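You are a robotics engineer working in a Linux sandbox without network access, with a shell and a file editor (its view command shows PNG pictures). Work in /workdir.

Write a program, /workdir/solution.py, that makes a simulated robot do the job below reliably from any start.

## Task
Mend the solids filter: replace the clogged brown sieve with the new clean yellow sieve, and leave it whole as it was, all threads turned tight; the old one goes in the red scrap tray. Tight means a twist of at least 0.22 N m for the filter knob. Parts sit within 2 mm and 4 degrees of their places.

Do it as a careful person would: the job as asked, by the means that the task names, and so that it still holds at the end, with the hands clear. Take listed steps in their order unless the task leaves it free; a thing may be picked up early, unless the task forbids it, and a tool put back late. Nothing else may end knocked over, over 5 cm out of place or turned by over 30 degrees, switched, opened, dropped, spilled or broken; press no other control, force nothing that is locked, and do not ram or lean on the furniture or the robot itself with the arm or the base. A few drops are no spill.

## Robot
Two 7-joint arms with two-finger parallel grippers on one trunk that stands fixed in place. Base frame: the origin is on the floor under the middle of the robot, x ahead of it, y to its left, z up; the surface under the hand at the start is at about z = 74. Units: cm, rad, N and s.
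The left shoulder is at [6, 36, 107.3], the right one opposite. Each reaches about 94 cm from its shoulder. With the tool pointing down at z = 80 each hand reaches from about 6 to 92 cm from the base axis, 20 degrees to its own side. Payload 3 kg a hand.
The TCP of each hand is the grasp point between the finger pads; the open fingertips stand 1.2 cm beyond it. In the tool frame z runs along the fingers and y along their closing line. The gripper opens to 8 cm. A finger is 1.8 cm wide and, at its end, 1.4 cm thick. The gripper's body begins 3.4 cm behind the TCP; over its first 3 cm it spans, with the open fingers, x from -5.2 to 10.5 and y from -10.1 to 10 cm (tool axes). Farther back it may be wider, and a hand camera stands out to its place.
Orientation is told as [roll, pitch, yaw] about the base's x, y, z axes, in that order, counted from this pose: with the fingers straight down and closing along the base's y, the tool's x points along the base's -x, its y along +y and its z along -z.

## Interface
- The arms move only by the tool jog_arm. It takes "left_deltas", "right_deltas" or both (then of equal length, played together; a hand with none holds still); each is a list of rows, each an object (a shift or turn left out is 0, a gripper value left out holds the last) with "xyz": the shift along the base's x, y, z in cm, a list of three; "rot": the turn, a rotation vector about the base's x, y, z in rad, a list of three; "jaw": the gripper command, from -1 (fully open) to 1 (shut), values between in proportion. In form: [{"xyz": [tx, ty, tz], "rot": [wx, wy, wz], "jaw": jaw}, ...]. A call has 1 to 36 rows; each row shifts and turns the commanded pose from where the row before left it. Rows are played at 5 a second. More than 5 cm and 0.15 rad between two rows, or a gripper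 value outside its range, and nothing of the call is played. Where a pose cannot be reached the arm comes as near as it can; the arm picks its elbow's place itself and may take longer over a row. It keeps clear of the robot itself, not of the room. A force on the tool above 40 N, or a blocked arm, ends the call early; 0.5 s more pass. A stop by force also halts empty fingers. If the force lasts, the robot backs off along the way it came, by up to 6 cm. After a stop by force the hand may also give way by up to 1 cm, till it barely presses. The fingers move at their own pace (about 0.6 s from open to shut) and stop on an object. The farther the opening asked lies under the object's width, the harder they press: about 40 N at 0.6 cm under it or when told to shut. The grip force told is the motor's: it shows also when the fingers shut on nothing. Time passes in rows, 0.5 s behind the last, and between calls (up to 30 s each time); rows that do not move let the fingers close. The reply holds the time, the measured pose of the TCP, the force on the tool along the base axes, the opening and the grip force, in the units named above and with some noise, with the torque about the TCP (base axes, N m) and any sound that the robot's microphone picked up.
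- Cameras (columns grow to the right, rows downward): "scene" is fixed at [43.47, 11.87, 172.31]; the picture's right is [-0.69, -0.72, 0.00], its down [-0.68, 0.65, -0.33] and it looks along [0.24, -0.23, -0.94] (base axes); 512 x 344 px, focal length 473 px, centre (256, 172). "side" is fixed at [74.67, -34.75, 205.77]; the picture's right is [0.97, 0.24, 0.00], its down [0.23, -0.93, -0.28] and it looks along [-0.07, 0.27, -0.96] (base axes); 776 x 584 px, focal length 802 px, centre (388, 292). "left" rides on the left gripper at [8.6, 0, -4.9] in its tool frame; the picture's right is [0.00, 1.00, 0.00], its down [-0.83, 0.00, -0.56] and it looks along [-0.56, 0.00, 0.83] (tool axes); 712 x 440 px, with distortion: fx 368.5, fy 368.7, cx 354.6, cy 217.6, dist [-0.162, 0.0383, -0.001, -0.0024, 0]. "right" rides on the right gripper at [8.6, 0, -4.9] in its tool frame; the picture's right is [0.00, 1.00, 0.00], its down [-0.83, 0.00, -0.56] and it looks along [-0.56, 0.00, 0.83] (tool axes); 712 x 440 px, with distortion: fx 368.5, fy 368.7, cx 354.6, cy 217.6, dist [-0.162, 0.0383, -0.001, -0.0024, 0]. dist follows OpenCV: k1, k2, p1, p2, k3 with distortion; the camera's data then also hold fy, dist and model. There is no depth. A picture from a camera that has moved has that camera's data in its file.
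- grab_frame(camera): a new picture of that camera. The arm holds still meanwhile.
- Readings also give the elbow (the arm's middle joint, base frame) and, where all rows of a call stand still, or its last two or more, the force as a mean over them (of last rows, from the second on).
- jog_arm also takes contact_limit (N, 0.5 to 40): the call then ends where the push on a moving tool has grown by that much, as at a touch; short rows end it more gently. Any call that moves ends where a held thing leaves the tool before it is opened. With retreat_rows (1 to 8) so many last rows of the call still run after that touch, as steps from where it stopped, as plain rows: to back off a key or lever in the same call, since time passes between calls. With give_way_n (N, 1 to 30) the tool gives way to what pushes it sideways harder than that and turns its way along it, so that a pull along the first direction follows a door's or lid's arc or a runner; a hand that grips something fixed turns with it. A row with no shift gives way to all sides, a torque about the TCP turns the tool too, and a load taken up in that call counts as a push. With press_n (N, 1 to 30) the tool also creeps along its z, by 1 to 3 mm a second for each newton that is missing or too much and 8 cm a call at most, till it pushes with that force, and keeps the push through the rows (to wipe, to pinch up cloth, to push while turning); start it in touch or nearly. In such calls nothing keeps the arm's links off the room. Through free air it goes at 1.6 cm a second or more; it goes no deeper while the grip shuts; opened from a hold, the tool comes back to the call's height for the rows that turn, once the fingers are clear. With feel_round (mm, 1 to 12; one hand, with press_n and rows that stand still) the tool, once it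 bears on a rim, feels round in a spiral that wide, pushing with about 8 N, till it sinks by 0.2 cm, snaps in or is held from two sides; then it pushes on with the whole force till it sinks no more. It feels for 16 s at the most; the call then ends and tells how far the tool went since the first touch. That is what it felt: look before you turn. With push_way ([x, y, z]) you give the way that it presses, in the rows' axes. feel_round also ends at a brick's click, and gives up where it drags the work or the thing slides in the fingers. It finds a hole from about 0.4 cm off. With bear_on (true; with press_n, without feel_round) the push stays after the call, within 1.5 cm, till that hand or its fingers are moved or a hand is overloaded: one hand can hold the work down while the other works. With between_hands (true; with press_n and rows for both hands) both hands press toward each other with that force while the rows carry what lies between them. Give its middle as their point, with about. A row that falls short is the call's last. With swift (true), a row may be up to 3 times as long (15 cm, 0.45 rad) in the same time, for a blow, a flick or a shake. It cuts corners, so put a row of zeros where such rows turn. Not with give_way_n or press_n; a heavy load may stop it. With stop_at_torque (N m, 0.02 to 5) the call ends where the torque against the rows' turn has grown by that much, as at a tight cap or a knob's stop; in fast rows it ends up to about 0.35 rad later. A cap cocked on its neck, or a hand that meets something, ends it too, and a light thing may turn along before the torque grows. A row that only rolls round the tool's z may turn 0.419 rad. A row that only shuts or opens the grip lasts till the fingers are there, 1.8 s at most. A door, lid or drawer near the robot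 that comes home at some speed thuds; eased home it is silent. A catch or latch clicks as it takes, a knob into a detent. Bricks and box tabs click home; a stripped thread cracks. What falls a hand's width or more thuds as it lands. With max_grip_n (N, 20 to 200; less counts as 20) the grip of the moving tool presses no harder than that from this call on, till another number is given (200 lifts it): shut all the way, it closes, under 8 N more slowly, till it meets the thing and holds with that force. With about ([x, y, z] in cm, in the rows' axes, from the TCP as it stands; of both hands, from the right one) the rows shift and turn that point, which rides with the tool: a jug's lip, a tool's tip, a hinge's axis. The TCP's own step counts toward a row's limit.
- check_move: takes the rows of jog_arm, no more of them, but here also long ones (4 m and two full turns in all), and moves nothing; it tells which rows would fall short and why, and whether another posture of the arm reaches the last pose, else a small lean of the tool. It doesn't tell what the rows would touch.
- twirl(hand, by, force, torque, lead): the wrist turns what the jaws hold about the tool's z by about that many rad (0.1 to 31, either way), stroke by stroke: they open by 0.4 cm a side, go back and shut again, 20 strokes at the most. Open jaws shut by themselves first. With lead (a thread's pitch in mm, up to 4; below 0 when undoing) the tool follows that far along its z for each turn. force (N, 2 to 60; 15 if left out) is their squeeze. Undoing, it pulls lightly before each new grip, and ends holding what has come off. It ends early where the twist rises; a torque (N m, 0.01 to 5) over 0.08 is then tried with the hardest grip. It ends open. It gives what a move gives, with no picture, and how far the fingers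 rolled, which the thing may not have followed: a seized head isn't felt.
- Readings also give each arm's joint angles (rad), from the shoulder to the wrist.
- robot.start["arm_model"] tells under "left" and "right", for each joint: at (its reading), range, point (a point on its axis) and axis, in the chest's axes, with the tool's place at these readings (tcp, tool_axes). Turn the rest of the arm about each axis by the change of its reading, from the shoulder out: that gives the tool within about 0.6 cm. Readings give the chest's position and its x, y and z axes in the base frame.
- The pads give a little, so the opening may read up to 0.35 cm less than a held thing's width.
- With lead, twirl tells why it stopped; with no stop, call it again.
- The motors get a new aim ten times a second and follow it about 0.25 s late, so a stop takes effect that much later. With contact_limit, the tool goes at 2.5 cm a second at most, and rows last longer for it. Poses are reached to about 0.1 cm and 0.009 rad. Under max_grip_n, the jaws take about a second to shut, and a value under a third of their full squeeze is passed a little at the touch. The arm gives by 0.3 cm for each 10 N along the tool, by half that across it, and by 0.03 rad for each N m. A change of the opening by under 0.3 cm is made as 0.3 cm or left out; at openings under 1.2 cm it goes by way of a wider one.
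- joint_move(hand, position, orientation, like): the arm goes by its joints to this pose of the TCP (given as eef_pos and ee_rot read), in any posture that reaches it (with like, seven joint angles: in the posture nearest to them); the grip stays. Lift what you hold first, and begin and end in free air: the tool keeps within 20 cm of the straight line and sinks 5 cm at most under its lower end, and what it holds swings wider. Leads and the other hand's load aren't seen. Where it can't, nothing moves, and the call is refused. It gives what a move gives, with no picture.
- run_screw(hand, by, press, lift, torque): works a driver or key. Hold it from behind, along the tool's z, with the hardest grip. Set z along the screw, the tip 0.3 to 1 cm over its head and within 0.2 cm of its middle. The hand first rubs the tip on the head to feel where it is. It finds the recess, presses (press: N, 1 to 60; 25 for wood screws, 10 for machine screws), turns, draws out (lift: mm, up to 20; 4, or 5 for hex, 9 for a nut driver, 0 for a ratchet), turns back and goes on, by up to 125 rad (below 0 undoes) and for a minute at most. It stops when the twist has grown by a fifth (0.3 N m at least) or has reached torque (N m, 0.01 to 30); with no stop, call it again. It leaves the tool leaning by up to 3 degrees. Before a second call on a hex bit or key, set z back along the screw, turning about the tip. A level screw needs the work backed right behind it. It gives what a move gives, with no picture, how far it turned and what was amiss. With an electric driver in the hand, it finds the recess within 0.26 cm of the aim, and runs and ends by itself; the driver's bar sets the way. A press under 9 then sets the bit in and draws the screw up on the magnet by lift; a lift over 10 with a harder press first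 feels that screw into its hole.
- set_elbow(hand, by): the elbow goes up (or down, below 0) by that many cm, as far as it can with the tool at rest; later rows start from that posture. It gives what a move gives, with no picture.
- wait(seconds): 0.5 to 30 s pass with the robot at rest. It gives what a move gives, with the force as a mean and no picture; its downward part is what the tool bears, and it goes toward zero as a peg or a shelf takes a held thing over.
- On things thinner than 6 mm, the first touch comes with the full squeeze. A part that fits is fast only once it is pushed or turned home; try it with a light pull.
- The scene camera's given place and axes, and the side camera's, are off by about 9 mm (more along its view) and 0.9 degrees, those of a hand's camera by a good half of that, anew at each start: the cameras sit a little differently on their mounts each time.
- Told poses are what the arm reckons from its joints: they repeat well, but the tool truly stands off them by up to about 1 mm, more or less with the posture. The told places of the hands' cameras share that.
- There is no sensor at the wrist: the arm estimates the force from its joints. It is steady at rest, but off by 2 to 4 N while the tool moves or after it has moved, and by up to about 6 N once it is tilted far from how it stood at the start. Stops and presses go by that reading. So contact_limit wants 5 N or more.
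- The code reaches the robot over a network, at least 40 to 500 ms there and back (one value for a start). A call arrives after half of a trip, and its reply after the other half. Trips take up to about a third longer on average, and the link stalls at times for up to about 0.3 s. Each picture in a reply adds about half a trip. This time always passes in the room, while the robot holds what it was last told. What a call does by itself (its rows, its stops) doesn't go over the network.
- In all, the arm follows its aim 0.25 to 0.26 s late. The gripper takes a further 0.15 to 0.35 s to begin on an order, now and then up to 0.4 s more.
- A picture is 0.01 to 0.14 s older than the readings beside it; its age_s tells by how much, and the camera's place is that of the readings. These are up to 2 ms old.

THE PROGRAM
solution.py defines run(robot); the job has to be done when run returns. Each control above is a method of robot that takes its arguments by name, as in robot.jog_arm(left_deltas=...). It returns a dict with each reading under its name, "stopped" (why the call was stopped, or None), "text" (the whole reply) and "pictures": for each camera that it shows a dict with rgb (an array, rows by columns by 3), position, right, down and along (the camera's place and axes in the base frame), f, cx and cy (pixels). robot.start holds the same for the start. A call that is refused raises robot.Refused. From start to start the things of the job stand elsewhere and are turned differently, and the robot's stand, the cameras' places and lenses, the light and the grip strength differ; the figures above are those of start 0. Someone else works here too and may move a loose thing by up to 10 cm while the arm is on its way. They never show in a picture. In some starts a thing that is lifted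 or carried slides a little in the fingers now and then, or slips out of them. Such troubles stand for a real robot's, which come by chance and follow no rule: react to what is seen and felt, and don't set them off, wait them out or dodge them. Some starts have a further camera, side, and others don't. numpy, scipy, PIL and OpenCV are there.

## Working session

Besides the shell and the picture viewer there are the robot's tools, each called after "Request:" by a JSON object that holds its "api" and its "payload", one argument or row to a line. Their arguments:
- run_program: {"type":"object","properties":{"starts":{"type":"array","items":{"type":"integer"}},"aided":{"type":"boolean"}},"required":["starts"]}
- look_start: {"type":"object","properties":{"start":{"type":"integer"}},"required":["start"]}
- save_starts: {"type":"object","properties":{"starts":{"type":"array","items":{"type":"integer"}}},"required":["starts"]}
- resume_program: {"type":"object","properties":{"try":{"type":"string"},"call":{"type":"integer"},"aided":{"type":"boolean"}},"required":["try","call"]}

Start 0 reads:
clock: 0.0
left_eef_pos: [48.83, 23.71, 105.89]
left_ee_rot: [0.0, 0.0, 0.0]
left_ft_force: [0.0, -0.1, -0.2]
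left_wrist_torque: [0.0, -0.01, -0.01]
left_grip_width: 7.99
left_grasp_force: 0.0
left_joint angles: [0.117, -0.295, 0.155, 2.421, 0.052, 1.014, 0.237]
left_elbow: [4.51, 34.9, 139.89]
right_eef_pos: [56.18, -28.24, 112.64]
right_ee_rot: [0.0, 0.002, 0.002]
right_ft_force: [0.0, 0.1, 0.0]
right_wrist_torque: [-0.01, 0.0, 0.0]
right_grip_width: 7.99
right_grasp_force: 0.0
right_joint angles: [0.089, -0.155, 0.061, 2.103, 0.01, 1.196, 0.145]
right_elbow: [9.2, -35.21, 139.8]
chest position: [0.01, -0.01, 107.3]
chest axes: [[1.0, 0.0, 0.0], [0.0, 1.0, 0.0], [0.0, 0.0, 1.0]]
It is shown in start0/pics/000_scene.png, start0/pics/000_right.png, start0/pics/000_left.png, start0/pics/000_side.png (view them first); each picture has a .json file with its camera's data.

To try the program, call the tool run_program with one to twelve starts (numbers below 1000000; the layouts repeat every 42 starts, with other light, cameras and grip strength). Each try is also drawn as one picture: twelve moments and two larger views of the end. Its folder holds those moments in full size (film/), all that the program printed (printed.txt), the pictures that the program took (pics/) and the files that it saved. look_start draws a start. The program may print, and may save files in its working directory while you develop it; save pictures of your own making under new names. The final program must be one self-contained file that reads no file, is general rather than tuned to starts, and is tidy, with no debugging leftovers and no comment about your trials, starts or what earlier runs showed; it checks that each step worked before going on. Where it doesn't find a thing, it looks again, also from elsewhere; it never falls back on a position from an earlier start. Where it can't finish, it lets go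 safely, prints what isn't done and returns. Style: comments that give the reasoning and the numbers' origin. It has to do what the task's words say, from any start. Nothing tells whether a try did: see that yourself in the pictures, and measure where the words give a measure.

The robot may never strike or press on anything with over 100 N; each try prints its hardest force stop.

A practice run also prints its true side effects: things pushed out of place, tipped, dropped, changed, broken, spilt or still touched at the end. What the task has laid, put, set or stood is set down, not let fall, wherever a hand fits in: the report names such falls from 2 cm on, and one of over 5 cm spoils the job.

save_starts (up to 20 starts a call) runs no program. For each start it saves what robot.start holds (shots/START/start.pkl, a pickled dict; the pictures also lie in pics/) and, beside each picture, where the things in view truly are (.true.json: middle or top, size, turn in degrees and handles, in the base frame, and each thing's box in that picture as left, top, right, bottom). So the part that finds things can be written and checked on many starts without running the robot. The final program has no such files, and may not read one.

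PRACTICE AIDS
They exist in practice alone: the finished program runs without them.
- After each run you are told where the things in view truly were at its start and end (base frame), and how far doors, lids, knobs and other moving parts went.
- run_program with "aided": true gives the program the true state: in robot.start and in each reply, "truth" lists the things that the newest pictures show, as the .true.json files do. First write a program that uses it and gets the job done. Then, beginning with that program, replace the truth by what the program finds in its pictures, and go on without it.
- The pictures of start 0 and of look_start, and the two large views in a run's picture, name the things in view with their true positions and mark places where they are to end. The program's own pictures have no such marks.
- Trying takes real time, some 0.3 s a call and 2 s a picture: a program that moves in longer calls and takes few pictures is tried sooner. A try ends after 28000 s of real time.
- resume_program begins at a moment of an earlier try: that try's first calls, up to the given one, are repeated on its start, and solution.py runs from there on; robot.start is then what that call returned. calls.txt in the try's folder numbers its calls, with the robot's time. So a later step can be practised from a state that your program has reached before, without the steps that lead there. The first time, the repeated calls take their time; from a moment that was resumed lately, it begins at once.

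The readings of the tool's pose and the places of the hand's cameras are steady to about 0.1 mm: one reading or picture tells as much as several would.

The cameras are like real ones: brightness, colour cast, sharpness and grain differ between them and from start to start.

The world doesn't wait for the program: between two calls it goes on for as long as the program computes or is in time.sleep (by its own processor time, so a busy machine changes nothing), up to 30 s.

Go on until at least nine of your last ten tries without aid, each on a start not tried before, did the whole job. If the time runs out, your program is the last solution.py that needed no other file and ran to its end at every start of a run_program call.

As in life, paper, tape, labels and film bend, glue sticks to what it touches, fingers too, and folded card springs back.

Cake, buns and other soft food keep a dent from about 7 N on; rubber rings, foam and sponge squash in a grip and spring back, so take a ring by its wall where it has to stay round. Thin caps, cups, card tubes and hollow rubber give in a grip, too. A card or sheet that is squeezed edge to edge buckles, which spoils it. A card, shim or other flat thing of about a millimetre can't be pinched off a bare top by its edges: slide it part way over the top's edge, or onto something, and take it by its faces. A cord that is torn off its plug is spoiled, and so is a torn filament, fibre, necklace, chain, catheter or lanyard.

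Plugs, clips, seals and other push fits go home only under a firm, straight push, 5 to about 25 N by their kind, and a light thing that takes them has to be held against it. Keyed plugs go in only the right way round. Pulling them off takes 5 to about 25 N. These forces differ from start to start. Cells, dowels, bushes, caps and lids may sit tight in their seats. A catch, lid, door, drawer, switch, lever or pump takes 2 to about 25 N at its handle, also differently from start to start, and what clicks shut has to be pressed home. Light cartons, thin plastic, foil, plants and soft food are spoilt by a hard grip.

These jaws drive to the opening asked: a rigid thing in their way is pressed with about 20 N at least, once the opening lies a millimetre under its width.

```bash
cd /workdir; ls -laR . | head -60; cat start0/pics/*.json | head -150; nproc; free -g; python3 -c "import cv2, scipy, numpy, sys; print(cv2.__version__, scipy.__version__, numpy.__version__, sys.version)"
```

```text
.:
total 16
drwxr-xr-x  4 agent agent 4096 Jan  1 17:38 .
drwxr-xr-x 22 root  root  4096 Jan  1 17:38 ..
drwxr-xr-x  2 agent agent 4096 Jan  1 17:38 pics
drwxr-xr-x  3 agent agent 4096 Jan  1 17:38 start0

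./pics:
total 8
drwxr-xr-x 2 agent agent 4096 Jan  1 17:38 .
drwxr-xr-x 4 agent agent 4096 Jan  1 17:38 ..

./start0:
total 12
drwxr-xr-x 3 agent agent 4096 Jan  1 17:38 .
drwxr-xr-x 4 agent agent 4096 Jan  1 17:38 ..
drwxr-xr-x 2 agent agent 4096 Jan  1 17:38 pics

./start0/pics:
total 1792
drwxr-xr-x 2 agent agent   4096 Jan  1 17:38 .
drwxr-xr-x 3 agent agent   4096 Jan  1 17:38 ..
-rw-r--r-- 1 agent agent    271 Jan  1  1970 000_left.json
-rw-r--r-- 1 agent agent 444731 Jan  1  1970 000_left.png
-rw-r--r-- 1 agent agent    272 Jan  1  1970 000_right.json
-rw-r--r-- 1 agent agent 421364 Jan  1  1970 000_right.png
-rw-r--r-- 1 agent agent    197 Jan  1  1970 000_scene.json
-rw-r--r-- 1 agent agent 296706 Jan  1  1970 000_scene.png
-rw-r--r-- 1 agent agent    195 Jan  1  1970 000_side.json
-rw-r--r-- 1 agent agent 640603 Jan  1  1970 000_side.png
{"position": [40.24, 23.74, 110.74], "right": [-0.0014, 1.0, 0.0001], "down": [0.8269, 0.0011, 0.5624], "along": [0.5624, 0.0009, -0.8269], "f": 368.5, "cx": 354.6, "cy": 217.6, "fy": 368.7, "dist": [-0.162, 0.0383, -0.001, -0.0024, 0], "model": "radial", "age_s": 0.102}{"position": [47.44, -28.36, 117.63], "right": [-0.0024, 1.0, 0.0003], "down": [0.8274, 0.0018, 0.5616], "along": [0.5616, 0.0016, -0.8274], "f": 368.5, "cx": 354.6, "cy": 217.6, "fy": 368.7, "dist": [-0.162, 0.0383, -0.001, -0.0024, 0], "model": "radial", "age_s": 0.086}{"position": [43.47, 11.87, 172.31], "right": [-0.6917, -0.7222, 0.0], "down": [-0.6824, 0.6536, -0.3272], "along": [0.2363, -0.2263, -0.9449], "f": 472.6, "cx": 256.0, "cy": 172.0, "age_s": 0.087}{"position": [74.67, -34.75, 205.77], "right": [0.9718, 0.2357, 0.0], "down": [0.2263, -0.933, -0.2797], "along": [-0.0659, 0.2718, -0.9601], "f": 802.3, "cx": 388.0, "cy": 292.0, "age_s": 0.101}2
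               total        used        free      shared  buff/cache   available
Mem:               3           0           3           0           0           3
Swap:              0           0           0
4.12.0 1.16.1 2.3.5 3.13.15 (main, Aug  5 2026, 12:25:43) [GCC 15.3.0]
```

View /workdir/start0/pics/000_scene.png

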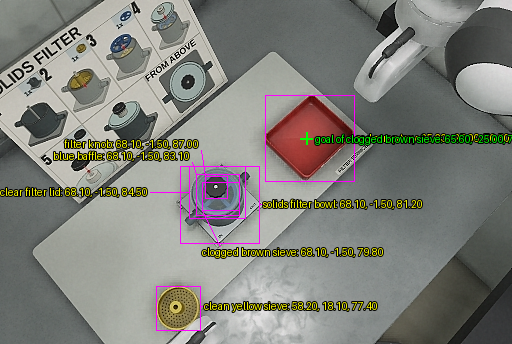

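View /workdir/start0/pics/000_side.png

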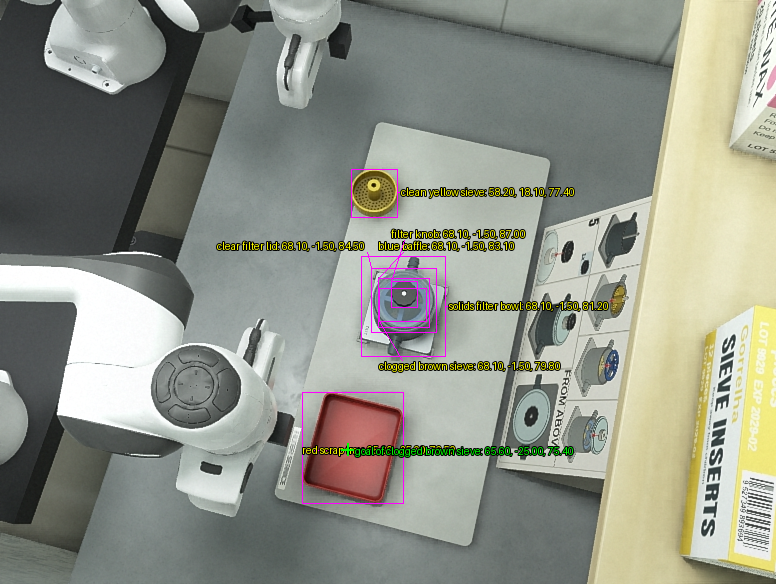

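View /workdir/start0/pics/000_left.png

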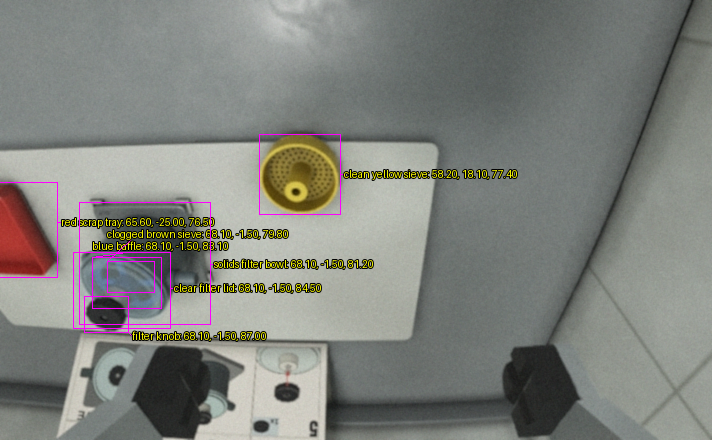

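View /workdir/start0/pics/000_right.png

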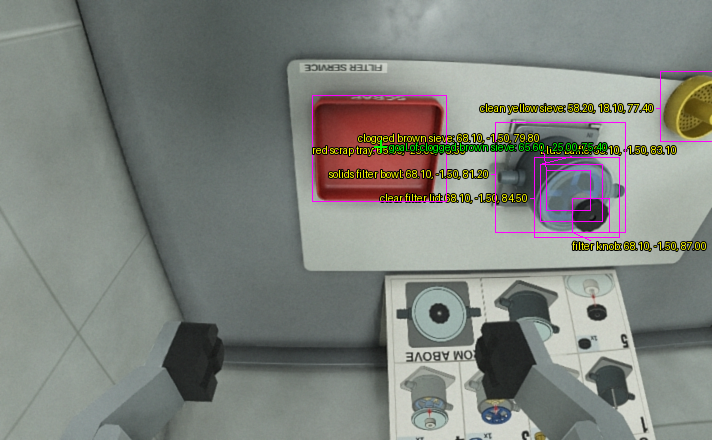

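Request:
{"api": "save_starts", "payload": {
  "starts": [0,1,2,3,4,5,6,7,8,9,10,11,12,13,14,15,16,17,18,19]
}}

```text
shots/0: start.pkl, pics/000_scene.true.json, pics/000_right.true.json, pics/000_left.true.json, pics/000_side.true.json
shots/1: start.pkl, pics/000_scene.true.json, pics/000_right.true.json, pics/000_left.true.json, pics/000_side.true.json
shots/2: start.pkl, pics/000_scene.true.json, pics/000_right.true.json, pics/000_left.true.json, pics/000_side.true.json
shots/3: start.pkl, pics/000_scene.true.json, pics/000_right.true.json, pics/000_left.true.json, pics/000_side.true.json
shots/4: start.pkl, pics/000_scene.true.json, pics/000_right.true.json, pics/000_left.true.json, pics/000_side.true.json
shots/5: start.pkl, pics/000_scene.true.json, pics/000_right.true.json, pics/000_left.true.json
shots/6: start.pkl, pics/000_scene.true.json, pics/000_right.true.json, pics/000_left.true.json, pics/000_side.true.json
shots/7: start.pkl, pics/000_scene.true.json, pics/000_right.true.json, pics/000_left.true.json, pics/000_side.true.json
shots/8: start.pkl, pics/000_scene.true.json, pics/000_right.true.json, pics/000_left.true.json, pics/000_side.true.json
shots/9: start.pkl, pics/000_scene.true.json, pics/000_right.true.json, pics/000_left.true.json, pics/000_side.true.json
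shots/10: start.pkl, pics/000_scene.true.json, pics/000_right.true.json, pics/000_left.true.json, pics/000_side.true.json
shots/11: start.pkl, pics/000_scene.true.json, pics/000_right.true.json, pics/000_left.true.json, pics/000_side.true.json
shots/12: start.pkl, pics/000_scene.true.json, pics/000_right.true.json, pics/000_left.true.json, pics/000_side.true.json
shots/13: start.pkl, pics/000_scene.true.json, pics/000_right.true.json, pics/000_left.true.json
shots/14: start.pkl, pics/000_scene.true.json, pics/000_right.true.json, pics/000_left.true.json, pics/000_side.true.json
shots/15: start.pkl, pics/000_scene.true.json, pics/000_right.true.json, pics/000_left.true.json, pics/000_side.true.json
shots/16: start.pkl, pics/000_scene.true.json, pics/000_right.true.json, pics/000_left.true.json, pics/000_side.true.json
shots/17: start.pkl, pics/000_scene.true.json, pics/000_right.true.json, pics/000_left.true.json, pics/000_side.true.json
shots/18: start.pkl, pics/000_scene.true.json, pics/000_right.true.json, pics/000_left.true.json, pics/000_side.true.json
shots/19: start.pkl, pics/000_scene.true.json, pics/000_right.true.json, pics/000_left.true.json, pics/000_side.true.json
```

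Request:
{"api": "save_starts", "payload": {
  "starts": [20,21,22,23,24,25,26,27,28,29,30,31,32,33,34,35,36,37,38,39]
}}

```text
shots/20: start.pkl, pics/000_scene.true.json, pics/000_right.true.json, pics/000_left.true.json, pics/000_side.true.json
shots/21: start.pkl, pics/000_scene.true.json, pics/000_right.true.json, pics/000_left.true.json, pics/000_side.true.json
shots/22: start.pkl, pics/000_scene.true.json, pics/000_right.true.json, pics/000_left.true.json, pics/000_side.true.json
shots/23: start.pkl, pics/000_scene.true.json, pics/000_right.true.json, pics/000_left.true.json, pics/000_side.true.json
shots/24: start.pkl, pics/000_scene.true.json, pics/000_right.true.json, pics/000_left.true.json, pics/000_side.true.json
shots/25: start.pkl, pics/000_scene.true.json, pics/000_right.true.json, pics/000_left.true.json, pics/000_side.true.json
shots/26: start.pkl, pics/000_scene.true.json, pics/000_right.true.json, pics/000_left.true.json, pics/000_side.true.json
shots/27: start.pkl, pics/000_scene.true.json, pics/000_right.true.json, pics/000_left.true.json, pics/000_side.true.json
shots/28: start.pkl, pics/000_scene.true.json, pics/000_right.true.json, pics/000_left.true.json, pics/000_side.true.json
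shots/29: start.pkl, pics/000_scene.true.json, pics/000_right.true.json, pics/000_left.true.json, pics/000_side.true.json
shots/30: start.pkl, pics/000_scene.true.json, pics/000_right.true.json, pics/000_left.true.json
shots/31: start.pkl, pics/000_scene.true.json, pics/000_right.true.json, pics/000_left.true.json, pics/000_side.true.json
shots/32: start.pkl, pics/000_scene.true.json, pics/000_right.true.json, pics/000_left.true.json, pics/000_side.true.json
shots/33: start.pkl, pics/000_scene.true.json, pics/000_right.true.json, pics/000_left.true.json, pics/000_side.true.json
shots/34: start.pkl, pics/000_scene.true.json, pics/000_right.true.json, pics/000_left.true.json, pics/000_side.true.json
shots/35: start.pkl, pics/000_scene.true.json, pics/000_right.true.json, pics/000_left.true.json, pics/000_side.true.json
shots/36: start.pkl, pics/000_scene.true.json, pics/000_right.true.json, pics/000_left.true.json, pics/000_side.true.json
shots/37: start.pkl, pics/000_scene.true.json, pics/000_right.true.json, pics/000_left.true.json, pics/000_side.true.json
shots/38: start.pkl, pics/000_scene.true.json, pics/000_right.true.json, pics/000_left.true.json
shots/39: start.pkl, pics/000_scene.true.json, pics/000_right.true.json, pics/000_left.true.json, pics/000_side.true.json
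```

```bash
cd /workdir; ls shots/0 shots/0/pics; cat shots/0/pics/000_side.true.json; echo; python3 -c "
import pickle
d=pickle.load(open('shots/0/start.pkl','rb'))
for k,v in d.items():
    if k=='pictures':
        for c,p in v.items(): print(c,{a:(b if a!='rgb' else b.shape) for a,b in p.items()})
    else: print(k,':',v)
"
```

```text
shots/0:
pics
start.pkl

shots/0/pics:
000_left.json
000_left.png
000_left.true.json
000_right.json
000_right.png
000_right.true.json
000_scene.json
000_scene.png
000_scene.true.json
000_side.json
000_side.png
000_side.true.json
{"time_s": 0.0, "things": [{"name": "clean yellow sieve", "centre": [58.2, 18.1, 77.4], "size": [8.0, 8.0, 4.8], "yaw": -152.0, "tilt": 0, "foot_top_z": [75.0, 79.8], "box": [351, 169, 397, 217]}, {"name": "blue baffle", "centre": [68.1, -1.5, 83.1], "size": [8.2, 8.2, 1.8], "yaw": -90.0, "tilt": 0, "foot_top_z": [82.2, 84.0], "box": [378, 278, 429, 327]}, {"name": "clear filter lid", "centre": [68.1, -1.5, 84.5], "size": [10.4, 10.4, 3.3], "yaw": -90.0, "tilt": 0, "foot_top_z": [82.9, 86.2], "box": [371, 268, 436, 332]}, {"name": "filter knob", "centre": [68.1, -1.5, 87.0], "size": [4.0, 4.0, 1.6], "yaw": -90.0, "tilt": 0, "foot_top_z": [86.2, 87.8], "box": [391, 281, 417, 307]}, {"name": "clogged brown sieve", "centre": [68.1, -1.5, 79.8], "size": [8.0, 8.0, 4.8], "yaw": -90.0, "tilt": 0, "foot_top_z": [77.4, 82.2], "box": [379, 288, 426, 321]}, {"name": "filter scrap", "top": [65.6, -25.0, 75.4], "size": [13.8, 11.8], "yaw": -90.0}, {"name": "red scrap tray", "centre": [65.6, -25.0, 76.5], "size": [15.0, 13.0, 3.0], "yaw": -90.0, "tilt": 0, "foot_top_z": [75.0, 78.0], "box": [302, 392, 403, 503]}, {"name": "solids filter bowl", "centre": [68.1, -1.5, 81.2], "size": [15.8, 12.0, 12.5], "yaw": -90.0, "tilt":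 0, "foot_top_z": [75.0, 87.5], "box": [361, 256, 445, 356]}]}
stopped : None
text : clock: 0.0
left_eef_pos: [48.83, 23.71, 105.89]
left_ee_rot: [0.0, 0.0, 0.0]
left_ft_force: [0.0, -0.1, -0.2]
left_wrist_torque: [0.0, -0.01, -0.01]
left_grip_width: 7.99
left_grasp_force: 0.0
left_joint angles: [0.117, -0.295, 0.155, 2.421, 0.052, 1.014, 0.237]
left_elbow: [4.51, 34.9, 139.89]
right_eef_pos: [56.18, -28.24, 112.64]
right_ee_rot: [0.0, 0.002, 0.002]
right_ft_force: [0.0, 0.1, 0.0]
right_wrist_torque: [-0.01, 0.0, 0.0]
right_grip_width: 7.99
right_grasp_force: 0.0
right_joint angles: [0.089, -0.155, 0.061, 2.103, 0.01, 1.196, 0.145]
right_elbow: [9.2, -35.21, 139.8]
chest position: [0.01, -0.01, 107.3]
chest axes: [[1.0, 0.0, 0.0], [0.0, 1.0, 0.0], [0.0, 0.0, 1.0]]
clock : 0.0
left_eef_pos : [48.83, 23.71, 105.89]
left_ee_rot : [0.0, 0.0, 0.0]
left_ft_force : [0.0, -0.1, -0.2]
left_wrist_torque : [0.0, -0.01, -0.01]
left_grip_width : 7.99
left_grasp_force : 0.0
left_joint angles : [0.117, -0.295, 0.155, 2.421, 0.052, 1.014, 0.237]
left_elbow : [4.51, 34.9, 139.89]
right_eef_pos : [56.18, -28.24, 112.64]
right_ee_rot : [0.0, 0.002, 0.002]
right_ft_force : [0.0, 0.1, 0.0]
right_wrist_torque : [-0.01, 0.0, 0.0]
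right_grip_width : 7.99
right_grasp_force : 0.0
right_joint angles : [0.089, -0.155, 0.061, 2.103, 0.01, 1.196, 0.145]
right_elbow : [9.2, -35.21, 139.8]
chest position : [0.01, -0.01, 107.3]
chest axes : [[1.0, 0.0, 0.0], [0.0, 1.0, 0.0], [0.0, 0.0, 1.0]]
scene {'position': array([ 43.47,  11.87, 172.31]), 'right': array([-0.6917, -0.7222,  0.    ]), 'down': array([-0.6824,  0.6536, -0.3272]), 'along': array([ 0.2363, -0.2263, -0.9449]), 'f': 472.6, 'cx': 256.0, 'cy': 172.0, 'age_s': 0.087, 'rgb': (344, 512, 3)}
right {'position': array([ 47.44, -28.36, 117.63]), 'right': array([-2.4e-03,  1.0e+00,  3.0e-04]), 'down': array([0.8274, 0.0018, 0.5616]), 'along': array([ 0.5616,  0.0016, -0.8274]), 'f': 368.5, 'cx': 354.6, 'cy': 217.6, 'fy': 368.7, 'dist': array([-0.162 ,  0.0383, -0.001 , -0.0024,  0.    ]), 'model': 'radial', 'age_s': 0.086, 'rgb': (440, 712, 3)}
left {'position': array([ 40.24,  23.74, 110.74]), 'right': array([-1.4e-03,  1.0e+00,  1.0e-04]), 'down': array([0.8269, 0.0011, 0.5624]), 'along': array([ 0.5624,  0.0009, -0.8269]), 'f': 368.5, 'cx': 354.6, 'cy': 217.6, 'fy': 368.7, 'dist': array([-0.162 ,  0.0383, -0.001 , -0.0024,  0.    ]), 'model': 'radial', 'age_s': 0.102, 'rgb': (440, 712, 3)}
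side {'position': array([ 74.67, -34.75, 205.77]), 'right': array([0.9718, 0.2357, 0.    ]), 'down': array([ 0.2263, -0.933 , -0.2797]), 'along': array([-0.0659,  0.2718, -0.9601]), 'f': 802.3, 'cx': 388.0, 'cy': 292.0, 'age_s': 0.101, 'rgb': (584, 776, 3)}
arm_model : {'left': {'at': [0.11711, -0.29514, 0.15516, 2.42025, 0.05306, 1.01386, 0.23736], 'range': [[-2.86234, 2.86234], [-1.72788, 1.72788], [-2.86234, 2.86234], [0.10472, 3.03687], [-2.86234, 2.86234], [-0.57596, 3.12414], [-3.64774, 2.07694]], 'point': [[6.0, 36.0, 0.0], [6.0, 36.0, 0.0], [-3.13, 37.07, 30.23], [4.47, 34.9, 32.6], [40.28, 25.78, 19.3], [40.28, 25.78, 19.3], [48.83, 23.71, 8.6]], 'axis': [[0.0, 0.0, -1.0], [0.1168, 0.9932, 0.0], [0.2889, -0.034, -0.9568], [0.2622, 0.964, 0.0449], [-0.825, 0.1998, 0.5286], [0.2353, 0.9719, -0.0001], [0.0001, 0.0001, 1.0]], 'slides': [False, False, False, False, False, False, False], 'tcp': [48.83, 23.7, -1.4], 'tool_axes': [[-1.0, 0.0001, 0.0001], [0.0001, 1.0, -0.0001], [-0.0001, -0.0001, -1.0]]}, 'right': {'at': [0.08936, -0.15551, 0.06074, 2.1026, 0.01012, 1.19555, 0.14469], 'range': [[-2.86234, 2.86234], [-1.72788, 1.72788], [-2.86234, 2.86234], [0.10472, 3.03687], [-2.86234, 2.86234], [-0.57596, 3.12414], [-3.64774, 2.07694]], 'point': [[6.0, -36.0, 0.0], [6.0, -36.0, 0.0], [1.12, -36.44, 31.22], [9.18, -35.21, 32.49], [47.5, -29.51, 26.05], [47.5, -29.51, 26.05], [56.2, -28.24, 15.34]], 'axis': [[0.0, 0.0, 1.0], [-0.0892, 0.996, 0.0], [-0.1543, -0.0138, 0.9879], [-0.1487, 0.9888, -0.0094], [0.9201, 0.1349, -0.3677], [-0.1451, 0.9894, 0.0], [-0.0012, -0.0002, -1.0]], 'slides': [False, False, False, False, False, False, False], 'tcp': [56.18, -28.24, 5.34], 'tool_axes': [[-1.0, -0.001, 0.0012], [-0.001, 1.0, -0.0002], [-0.0012, -0.0002, -1.0]]}}
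```

Request:
{"api": "save_starts", "payload": {
  "starts": [40,41,42,43,44,45]
}}

```text
shots/40: start.pkl, pics/000_scene.true.json, pics/000_right.true.json, pics/000_left.true.json, pics/000_side.true.json
shots/41: start.pkl, pics/000_scene.true.json, pics/000_right.true.json, pics/000_left.true.json, pics/000_side.true.json
shots/42: start.pkl, pics/000_scene.true.json, pics/000_right.true.json, pics/000_left.true.json, pics/000_side.true.json
shots/43: start.pkl, pics/000_scene.true.json, pics/000_right.true.json, pics/000_left.true.json
shots/44: start.pkl, pics/000_scene.true.json, pics/000_right.true.json, pics/000_left.true.json, pics/000_side.true.json
shots/45: start.pkl, pics/000_scene.true.json, pics/000_right.true.json, pics/000_left.true.json, pics/000_side.true.json
```

```bash
cd /workdir; cat > tr.py <<'E'
import json,glob,pickle,numpy as np
def truth(s):
    T={}
    for f in glob.glob(f'shots/{s}/pics/*.true.json'):
        for t in json.load(open(f))['things']: T[t['name']]=t
    return T
if __name__=='__main__':
  for s in range(46):
    T=truth(s); d=pickle.load(open(f'shots/{s}/start.pkl','rb'))
    print(s, d['left_eef_pos'], d['right_eef_pos'], d['chest position'], list(d['pictures']))
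    for n,t in sorted(T.items()): print('    ',n,t.get('centre',t.get('top')),t['size'],t['yaw'],t.get('foot_top_z'))
E
python3 tr.py | head -150
```

```text
0 [48.83, 23.71, 105.89] [56.18, -28.24, 112.64] [0.01, -0.01, 107.3] ['scene', 'right', 'left', 'side']
     blue baffle [68.1, -1.5, 83.1] [8.2, 8.2, 1.8] -90.0 [82.2, 84.0]
     clean yellow sieve [58.2, 18.1, 77.4] [8.0, 8.0, 4.8] -152.0 [75.0, 79.8]
     clear filter lid [68.1, -1.5, 84.5] [10.4, 10.4, 3.3] -90.0 [82.9, 86.2]
     clogged brown sieve [68.1, -1.5, 79.8] [8.0, 8.0, 4.8] -90.0 [77.4, 82.2]
     filter knob [68.1, -1.5, 87.0] [4.0, 4.0, 1.6] -90.0 [86.2, 87.8]
     filter scrap [65.6, -25.0, 75.4] [13.8, 11.8] -90.0 None
     red scrap tray [65.6, -25.0, 76.5] [15.0, 13.0, 3.0] -90.0 [75.0, 78.0]
     solids filter bowl [68.1, -1.5, 81.2] [15.8, 12.0, 12.5] -90.0 [75.0, 87.5]
1 [61.01, 29.53, 107.15] [49.71, -24.51, 111.79] [-0.0, -0.02, 107.29] ['scene', 'right', 'left', 'side']
     blue baffle [63.1, -1.5, 83.1] [8.2, 8.2, 1.8] -90.0 [82.2, 84.0]
     clean yellow sieve [52.9, 14.7, 77.4] [8.0, 8.0, 4.8] 58.0 [75.0, 79.8]
     clear filter lid [63.1, -1.5, 84.5] [10.4, 10.4, 3.3] -90.0 [82.9, 86.2]
     clogged brown sieve [63.1, -1.5, 79.8] [8.0, 8.0, 4.8] -90.0 [77.4, 82.2]
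     filter knob [63.1, -1.5, 87.0] [4.0, 4.0, 1.6] -90.0 [86.2, 87.8]
     filter scrap [60.6, -25.0, 75.4] [13.8, 11.8] -90.0 None
     red scrap tray [60.6, -25.0, 76.5] [15.0, 13.0, 3.0] -90.0 [75.0, 78.0]
     solids filter bowl [63.1, -1.5, 81.2] [15.8, 12.0, 12.5] -90.0 [75.0, 87.5]
2 [50.99, 16.75, 112.3] [59.06, -19.13, 104.74] [-0.0, -0.0, 107.29] ['scene', 'right', 'left', 'side']
     blue baffle [78.1, -1.5, 83.1] [8.2, 8.2, 1.8] -90.0 [82.2, 84.0]
     clean yellow sieve [75.7, 30.2, 77.4] [8.0, 8.0, 4.8] -90.0 [75.0, 79.8]
     clear filter lid [78.1, -1.5, 84.5] [10.4, 10.4, 3.3] -90.0 [82.9, 86.2]
     clogged brown sieve [78.1, -1.5, 79.8] [8.0, 8.0, 4.8] -90.0 [77.4, 82.2]
     filter knob [78.1, -1.5, 87.0] [4.0, 4.0, 1.6] -90.0 [86.2, 87.8]
     filter scrap [75.6, -25.0, 75.4] [13.8, 11.8] -90.0 None
     red scrap tray [75.6, -25.0, 76.5] [15.0, 13.0, 3.0] -90.0 [75.0, 78.0]
     solids filter bowl [78.1, -1.5, 81.2] [15.8, 12.0, 12.5] -90.0 [75.0, 87.5]
     work board [81.1, -1.5, 74.8] [68.0, 32.0, 1.7] -90.0 [74.0, 75.7]
3 [51.51, 13.52, 113.79] [55.77, -35.69, 112.5] [-0.02, 0.02, 107.31] ['scene', 'right', 'left', 'side']
     blue baffle [78.1, -11.5, 83.1] [8.2, 8.2, 1.8] -90.0 [82.2, 84.0]
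     clean yellow sieve [74.3, 4.9, 77.4] [8.0, 8.0, 4.8] -147.0 [75.0, 79.8]
     clear filter lid [78.1, -11.5, 84.5] [10.4, 10.4, 3.3] -90.0 [82.9, 86.2]
     clogged brown sieve [78.1, -11.5, 79.8] [8.0, 8.0, 4.8] -90.0 [77.4, 82.2]
     filter knob [78.1, -11.5, 87.0] [4.0, 4.0, 1.6] -90.0 [86.2, 87.8]
     filter scrap [75.6, -35.0, 75.4] [13.8, 11.8] -90.0 None
     red scrap tray [75.6, -35.0, 76.5] [15.0, 13.0, 3.0] -90.0 [75.0, 78.0]
4 [53.1, 29.85, 105.18] [48.26, -18.87, 103.63] [-0.0, -0.02, 107.29] ['scene', 'right', 'left', 'side']
     blue baffle [78.1, 3.5, 83.1] [8.2, 8.2, 1.8] -90.0 [82.2, 84.0]
     clean yellow sieve [85.0, 27.1, 77.4] [8.0, 8.0, 4.8] -125.0 [75.0, 79.8]
     clear filter lid [78.1, 3.5, 84.5] [10.4, 10.4, 3.3] -90.0 [82.9, 86.2]
     clogged brown sieve [78.1, 3.5, 79.8] [8.0, 8.0, 4.8] -90.0 [77.4, 82.2]
     filter knob [78.1, 3.5, 87.0] [4.0, 4.0, 1.6] -90.0 [86.2, 87.8]
     filter scrap [75.6, -20.0, 75.4] [13.8, 11.8] -90.0 None
     red scrap tray [75.6, -20.0, 76.5] [15.0, 13.0, 3.0] -90.0 [75.0, 78.0]
5 [45.4, 23.91, 114.18] [64.45, -22.88, 106.76] [-0.0, 0.01, 107.3] ['scene', 'right', 'left']
     blue baffle [73.1, 3.5, 83.1] [8.2, 8.2, 1.8] -90.0 [82.2, 84.0]
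     clean yellow sieve [70.0, 23.2, 77.4] [8.0, 8.0, 4.8] 69.0 [75.0, 79.8]
     clear filter lid [73.1, 3.5, 84.5] [10.4, 10.4, 3.3] -90.0 [82.9, 86.2]
     clogged brown sieve [73.1, 3.5, 79.8] [8.0, 8.0, 4.8] -90.0 [77.4, 82.2]
     filter knob [73.1, 3.5, 87.0] [4.0, 4.0, 1.6] -90.0 [86.2, 87.8]
     filter scrap [70.6, -20.0, 75.4] [13.8, 11.8] -90.0 None
     red scrap tray [70.6, -20.0, 76.5] [15.0, 13.0, 3.0] -90.0 [75.0, 78.0]
     solids filter bowl [73.1, 3.5, 81.2] [15.8, 12.0, 12.5] -90.0 [75.0, 87.5]
     work board [76.1, 3.5, 74.8] [68.0, 32.0, 1.7] -90.0 [74.0, 75.7]
6 [60.21, 23.73, 105.3] [64.25, -27.42, 103.21] [-0.01, 0.01, 107.3] ['scene', 'right', 'left', 'side']
     blue baffle [63.1, 3.5, 83.1] [8.2, 8.2, 1.8] -90.0 [82.2, 84.0]
     clean yellow sieve [52.8, 19.6, 77.4] [8.0, 8.0, 4.8] 125.0 [75.0, 79.8]
     clear filter lid [63.1, 3.5, 84.5] [10.4, 10.4, 3.3] -90.0 [82.9, 86.2]
     clogged brown sieve [63.1, 3.5, 79.8] [8.0, 8.0, 4.8] -90.0 [77.4, 82.2]
     filter knob [63.1, 3.5, 87.0] [4.0, 4.0, 1.6] -90.0 [86.2, 87.8]
     filter scrap [60.6, -20.0, 75.4] [13.8, 11.8] -90.0 None
     leaflet [93.1, 3.5, 87.3] [42.0, 19.3, 26.5] -90.0 [74.0, 100.5]
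     red scrap tray [60.6, -20.0, 76.5] [15.0, 13.0, 3.0] -90.0 [75.0, 78.0]
     solids filter bowl [63.1, 3.5, 81.2] [15.8, 12.0, 12.5] -90.0 [75.0, 87.5]
     work board [66.1, 3.5, 74.8] [68.0, 32.0, 1.7] -90.0 [74.0, 75.7]
7 [61.31, 25.68, 112.44] [58.37, -37.69, 112.19] [-0.01, 0.0, 107.31] ['scene', 'right', 'left', 'side']
     blue baffle [78.1, -6.5, 83.1] [8.2, 8.2, 1.8] -90.0 [82.2, 84.0]
     clean yellow sieve [66.8, 15.9, 77.4] [8.0, 8.0, 4.8] 82.0 [75.0, 79.8]
     clear filter lid [78.1, -6.5, 84.5] [10.4, 10.4, 3.3] -90.0 [82.9, 86.2]
     clogged brown sieve [78.1, -6.5, 79.8] [8.0, 8.0, 4.8] -90.0 [77.4, 82.2]
     filter knob [78.1, -6.5, 87.0] [4.0, 4.0, 1.6] -90.0 [86.2, 87.8]
     filter scrap [75.6, -30.0, 75.4] [13.8, 11.8] -90.0 None
     red scrap tray [75.6, -30.0, 76.5] [15.0, 13.0, 3.0] -90.0 [75.0, 78.0]
8 [50.79, 20.78, 105.48] [56.31, -21.92, 107.78] [-0.01, 0.01, 107.3] ['scene', 'right', 'left', 'side']
     blue baffle [78.1, 3.5, 83.1] [8.2, 8.2, 1.8] -90.0 [82.2, 84.0]
     clean yellow sieve [83.3, 27.5, 77.4] [8.0, 8.0, 4.8] -71.0 [75.0, 79.8]
     clear filter lid [78.1, 3.5, 84.5] [10.4, 10.4, 3.3] -90.0 [82.9, 86.2]
     clogged brown sieve [78.1, 3.5, 79.8] [8.0, 8.0, 4.8] -90.0 [77.4, 82.2]
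     filter knob [78.1, 3.5, 87.0] [4.0, 4.0, 1.6] -90.0 [86.2, 87.8]
     filter scrap [75.6, -20.0, 75.4] [13.8, 11.8] -90.0 None
     red scrap tray [75.6, -20.0, 76.5] [15.0, 13.0, 3.0] -90.0 [75.0, 78.0]
     solids filter bowl [78.1, 3.5, 81.2] [15.8, 12.0, 12.5] -90.0 [75.0, 87.5]
9 [46.36, 23.27, 109.58] [57.6, -26.54, 112.87] [-0.0, 0.02, 107.29] ['scene', 'right', 'left', 'side']
     blue baffle [68.1, 3.5, 83.1] [8.2, 8.2, 1.8] -90.0 [82.2, 84.0]
     clean yellow sieve [57.8, 18.9, 77.4] [8.0, 8.0, 4.8] 155.0 [75.0, 79.8]
     clear filter lid [68.1, 3.5, 84.5] [10.4, 10.4, 3.3] -90.0 [82.9, 86.2]
     clogged brown sieve [68.1, 3.5, 79.8] [8.0, 8.0, 4.8] -90.0 [77.4, 82.2]
     filter knob [68.1, 3.5, 87.0] [4.0, 4.0, 1.6] -90.0 [86.2, 87.8]
     filter scrap [65.6, -20.0, 75.4] [13.8, 11.8] -90.0 None
     red scrap tray [65.6, -20.0, 76.5] [15.0, 13.0, 3.0] -90.0 [75.0, 78.0]
     solids filter bowl [68.1, 3.5, 81.2] [15.8, 12.0, 12.5] -90.0 [75.0, 87.5]
10 [63.13, 22.09, 105.81] [56.77, -34.45, 108.51] [-0.01, 0.0, 107.31] ['scene', 'right', 'left', 'side']
     blue baffle [78.1, -6.5, 83.1] [8.2, 8.2, 1.8] -90.0 [82.2, 84.0]
     clean yellow sieve [79.9, 15.7, 77.4] [8.0, 8.0, 4.8] 12.0 [75.0, 79.8]
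     clear filter lid [78.1, -6.5, 84.5] [10.4, 10.4, 3.3] -90.0 [82.9, 86.2]
     clogged brown sieve [78.1, -6.5, 79.8] [8.0, 8.0, 4.8] -90.0 [77.4, 82.2]
     filter knob [78.1, -6.5, 87.0] [4.0, 4.0, 1.6] -90.0 [86.2, 87.8]
     filter scrap [75.6, -30.0, 75.4] [13.8, 11.8] -90.0 None
     red scrap tray [75.6, -30.0, 76.5] [15.0, 13.0, 3.0] -90.0 [75.0, 78.0]
     solids filter bowl [78.1, -6.5, 81.2] [15.8, 12.0, 12.5] -90.0 [75.0, 87.5]
11 [61.67, 19.1, 105.95] [51.3, -29.67, 112.1] [0.01, -0.02, 107.3] ['scene', 'right', 'left', 'side']
     blue baffle [68.1, -6.5, 83.1] [8.2, 8.2, 1.8] -90.0 [82.2, 84.0]
     clean yellow sieve [55.7, 6.9, 77.4] [8.0, 8.0, 4.8] 103.0 [75.0, 79.8]
     clear filter lid [68.1, -6.5, 84.5] [10.4, 10.4, 3.3] -90.0 [82.9, 86.2]
     clogged brown sieve [68.1, -6.5, 79.8] [8.0, 8.0, 4.8] -90.0 [77.4, 82.2]
     filter knob [68.1, -6.5, 87.0] [4.0, 4.0, 1.6] -90.0 [86.2, 87.8]
     filter scrap [65.6, -30.0, 75.4] [13.8, 11.8] -90.0 None
     red scrap tray [65.6, -30.0, 76.5] [15.0, 13.0, 3.0] -90.0 [75.0, 78.0]
     solids filter bowl [68.1, -6.5, 81.2] [15.8, 12.0, 12.5] -90.0 [75.0, 87.5]
     work board [71.1, -6.5, 74.8] [68.0, 32.0, 1.7] -90.0 [74.0, 75.7]
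12 [59.98, 20.91, 110.45] [55.59, -35.25, 105.63] [0.02, -0.01, 107.29] ['scene', 'right', 'left', 'side']
     blue baffle [63.1, -6.5, 83.1] [8.2, 8.2, 1.8] -90.0 [82.2, 84.0]
     clean yellow sieve [65.1, 18.7, 77.4] [8.0, 8.0, 4.8] 99.0 [75.0, 79.8]
     clear filter lid [63.1, -6.5, 84.5] [10.4, 10.4, 3.3] -90.0 [82.9, 86.2]
     clogged brown sieve [63.1, -6.5, 79.8] [8.0, 8.0, 4.8] -90.0 [77.4, 82.2]
     filter knob [63.1, -6.5, 87.0] [4.0, 4.0, 1.6] -90.0 [86.2, 87.8]
     filter scrap [60.6, -30.0, 75.4] [13.8, 11.8] -90.0 None
     red scrap tray [60.6, -30.0, 76.5] [15.0, 13.0, 3.0] -90.0 [75.0, 78.0]
     solids filter bowl [63.1, -6.5, 81.2] [15.8, 12.0, 12.5] -90.0 [75.0, 87.5]
     work board [66.1, -6.5, 74.8] [68.0, 32.0, 1.7] -90.0 [74.0, 75.7]
13 [51.22, 19.07, 109.74] [63.69, -28.73, 109.11] [0.0, 0.0, 107.3] ['scene', 'right', 'left']
     blue baffle [68.1, -1.5, 83.1] [8.2, 8.2, 1.8] -90.0 [82.2, 84.0]
     clean yellow sieve [68.9, 29.5, 77.4] [8.0, 8.0, 4.8] -17.0 [75.0, 79.8]
     clear filter lid [68.1, -1.5, 84.5] [10.4, 10.4, 3.3] -90.0 [82.9, 86.2]
     clogged brown sieve [68.1, -1.5, 79.8] [8.0, 8.0, 4.8] -90.0 [77.4, 82.2]
     filter knob [68.1, -1.5, 87.0] [4.0, 4.0, 1.6] -90.0 [86.2, 87.8]
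     filter scrap [65.6, -25.0, 75.4] [13.8, 11.8] -90.0 None
     red scrap tray [65.6, -25.0, 76.5] [15.0, 13.0, 3.0] -90.0 [75.0, 78.0]
     solids filter bowl [68.1, -1.5, 81.2] [15.8, 12.0, 12.5] -90.0 [75.0, 87.5]
     work board [71.1, -1.5, 74.8] [68.0, 32.0, 1.7] -90.0 [74.0, 75.7]
14 [49.61, 19.49, 104.16] [48.82, -24.86, 108.52] [-0.02, 0.01, 107.31] ['scene', 'right', 'left', 'side']
     blue baffle [78.1, -1.5, 83.1] [8.2, 8.2, 1.8] -90.0 [82.2, 84.0]
     clean yellow sieve [66.9, 19.0, 77.4] [8.0, 8.0, 4.8] -11.0 [75.0, 79.8]
     clear filter lid [78.1, -1.5, 84.5] [10.4, 10.4, 3.3] -90.0 [82.9, 86.2]
     clogged brown sieve [78.1, -1.5, 79.8] [8.0, 8.0, 4.8] -90.0 [77.4, 82.2]
     filter knob [78.1, -1.5, 87.0] [4.0, 4.0, 1.6] -90.0 [86.2, 87.8]
     filter scrap [75.6, -25.0, 75.4] [13.8, 11.8] -90.0 None
     red scrap tray [75.6, -25.0, 76.5] [15.0, 13.0, 3.0] -90.0 [75.0, 78.0]
     solids filter bowl [78.1, -1.5, 81.2] [15.8, 12.0, 12.5] -90.0 [75.0, 87.5]
15 [62.81, 17.85, 107.34] [49.82, -21.71, 106.21] [0.0, -0.0, 107.3] ['scene', 'right', 'left', 'side']
     blue baffle [78.1, -6.5, 83.1] [8.2, 8.2, 1.8] -90.0 [82.2, 84.0]
     clean yellow sieve [72.7, 12.1, 77.4] [8.0, 8.0, 4.8] -26.0 [75.0, 79.8]
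     clear filter lid [78.1, -6.5, 84.5] [10.4, 10.4, 3.3] -90.0 [82.9, 86.2]
     clogged brown sieve [78.1, -6.5, 79.8] [8.0, 8.0, 4.8] -90.0 [77.4, 82.2]
     filter knob [78.1, -6.5, 87.0] [4.0, 4.0, 1.6] -90.0 [86.2, 87.8]
     filter scrap [75.6, -30.0, 75.4] [13.8, 11.8] -90.0 None
     red scrap tray [75.6, -30.0, 76.5] [15.0, 13.0, 3.0] -90.0 [75.0, 78.0]
     solids filter bowl [78.1, -6.5, 81.2] [15.8, 12.0, 12.5] -90.0 [75.0, 87.5]
     work board [81.1, -6.5, 74.8] [68.0, 32.0, 1.7] -90.0 [74.0, 75.7]
16 [57.59, 15.82, 105.5] [55.43, -31.83, 108.74] [-0.01, -0.01, 107.29] ['scene', 'right', 'left', 'side']Traceback (most recent call last):
  File "/workdir/tr.py", line 11, in <module>
    for n,t in sorted(T.items()): print('    ',n,t.get('centre',t.get('top')),t['size'],t['yaw'],t.get('foot_top_z'))
                                  ~~~~~^^^^^^^^^^^^^^^^^^^^^^^^^^^^^^^^^^^^^^^^^^^^^^^^^^^^^^^^^^^^^^^^^^^^^^^^^^^^^^
BrokenPipeError: [Errno 32] Broken pipe
```

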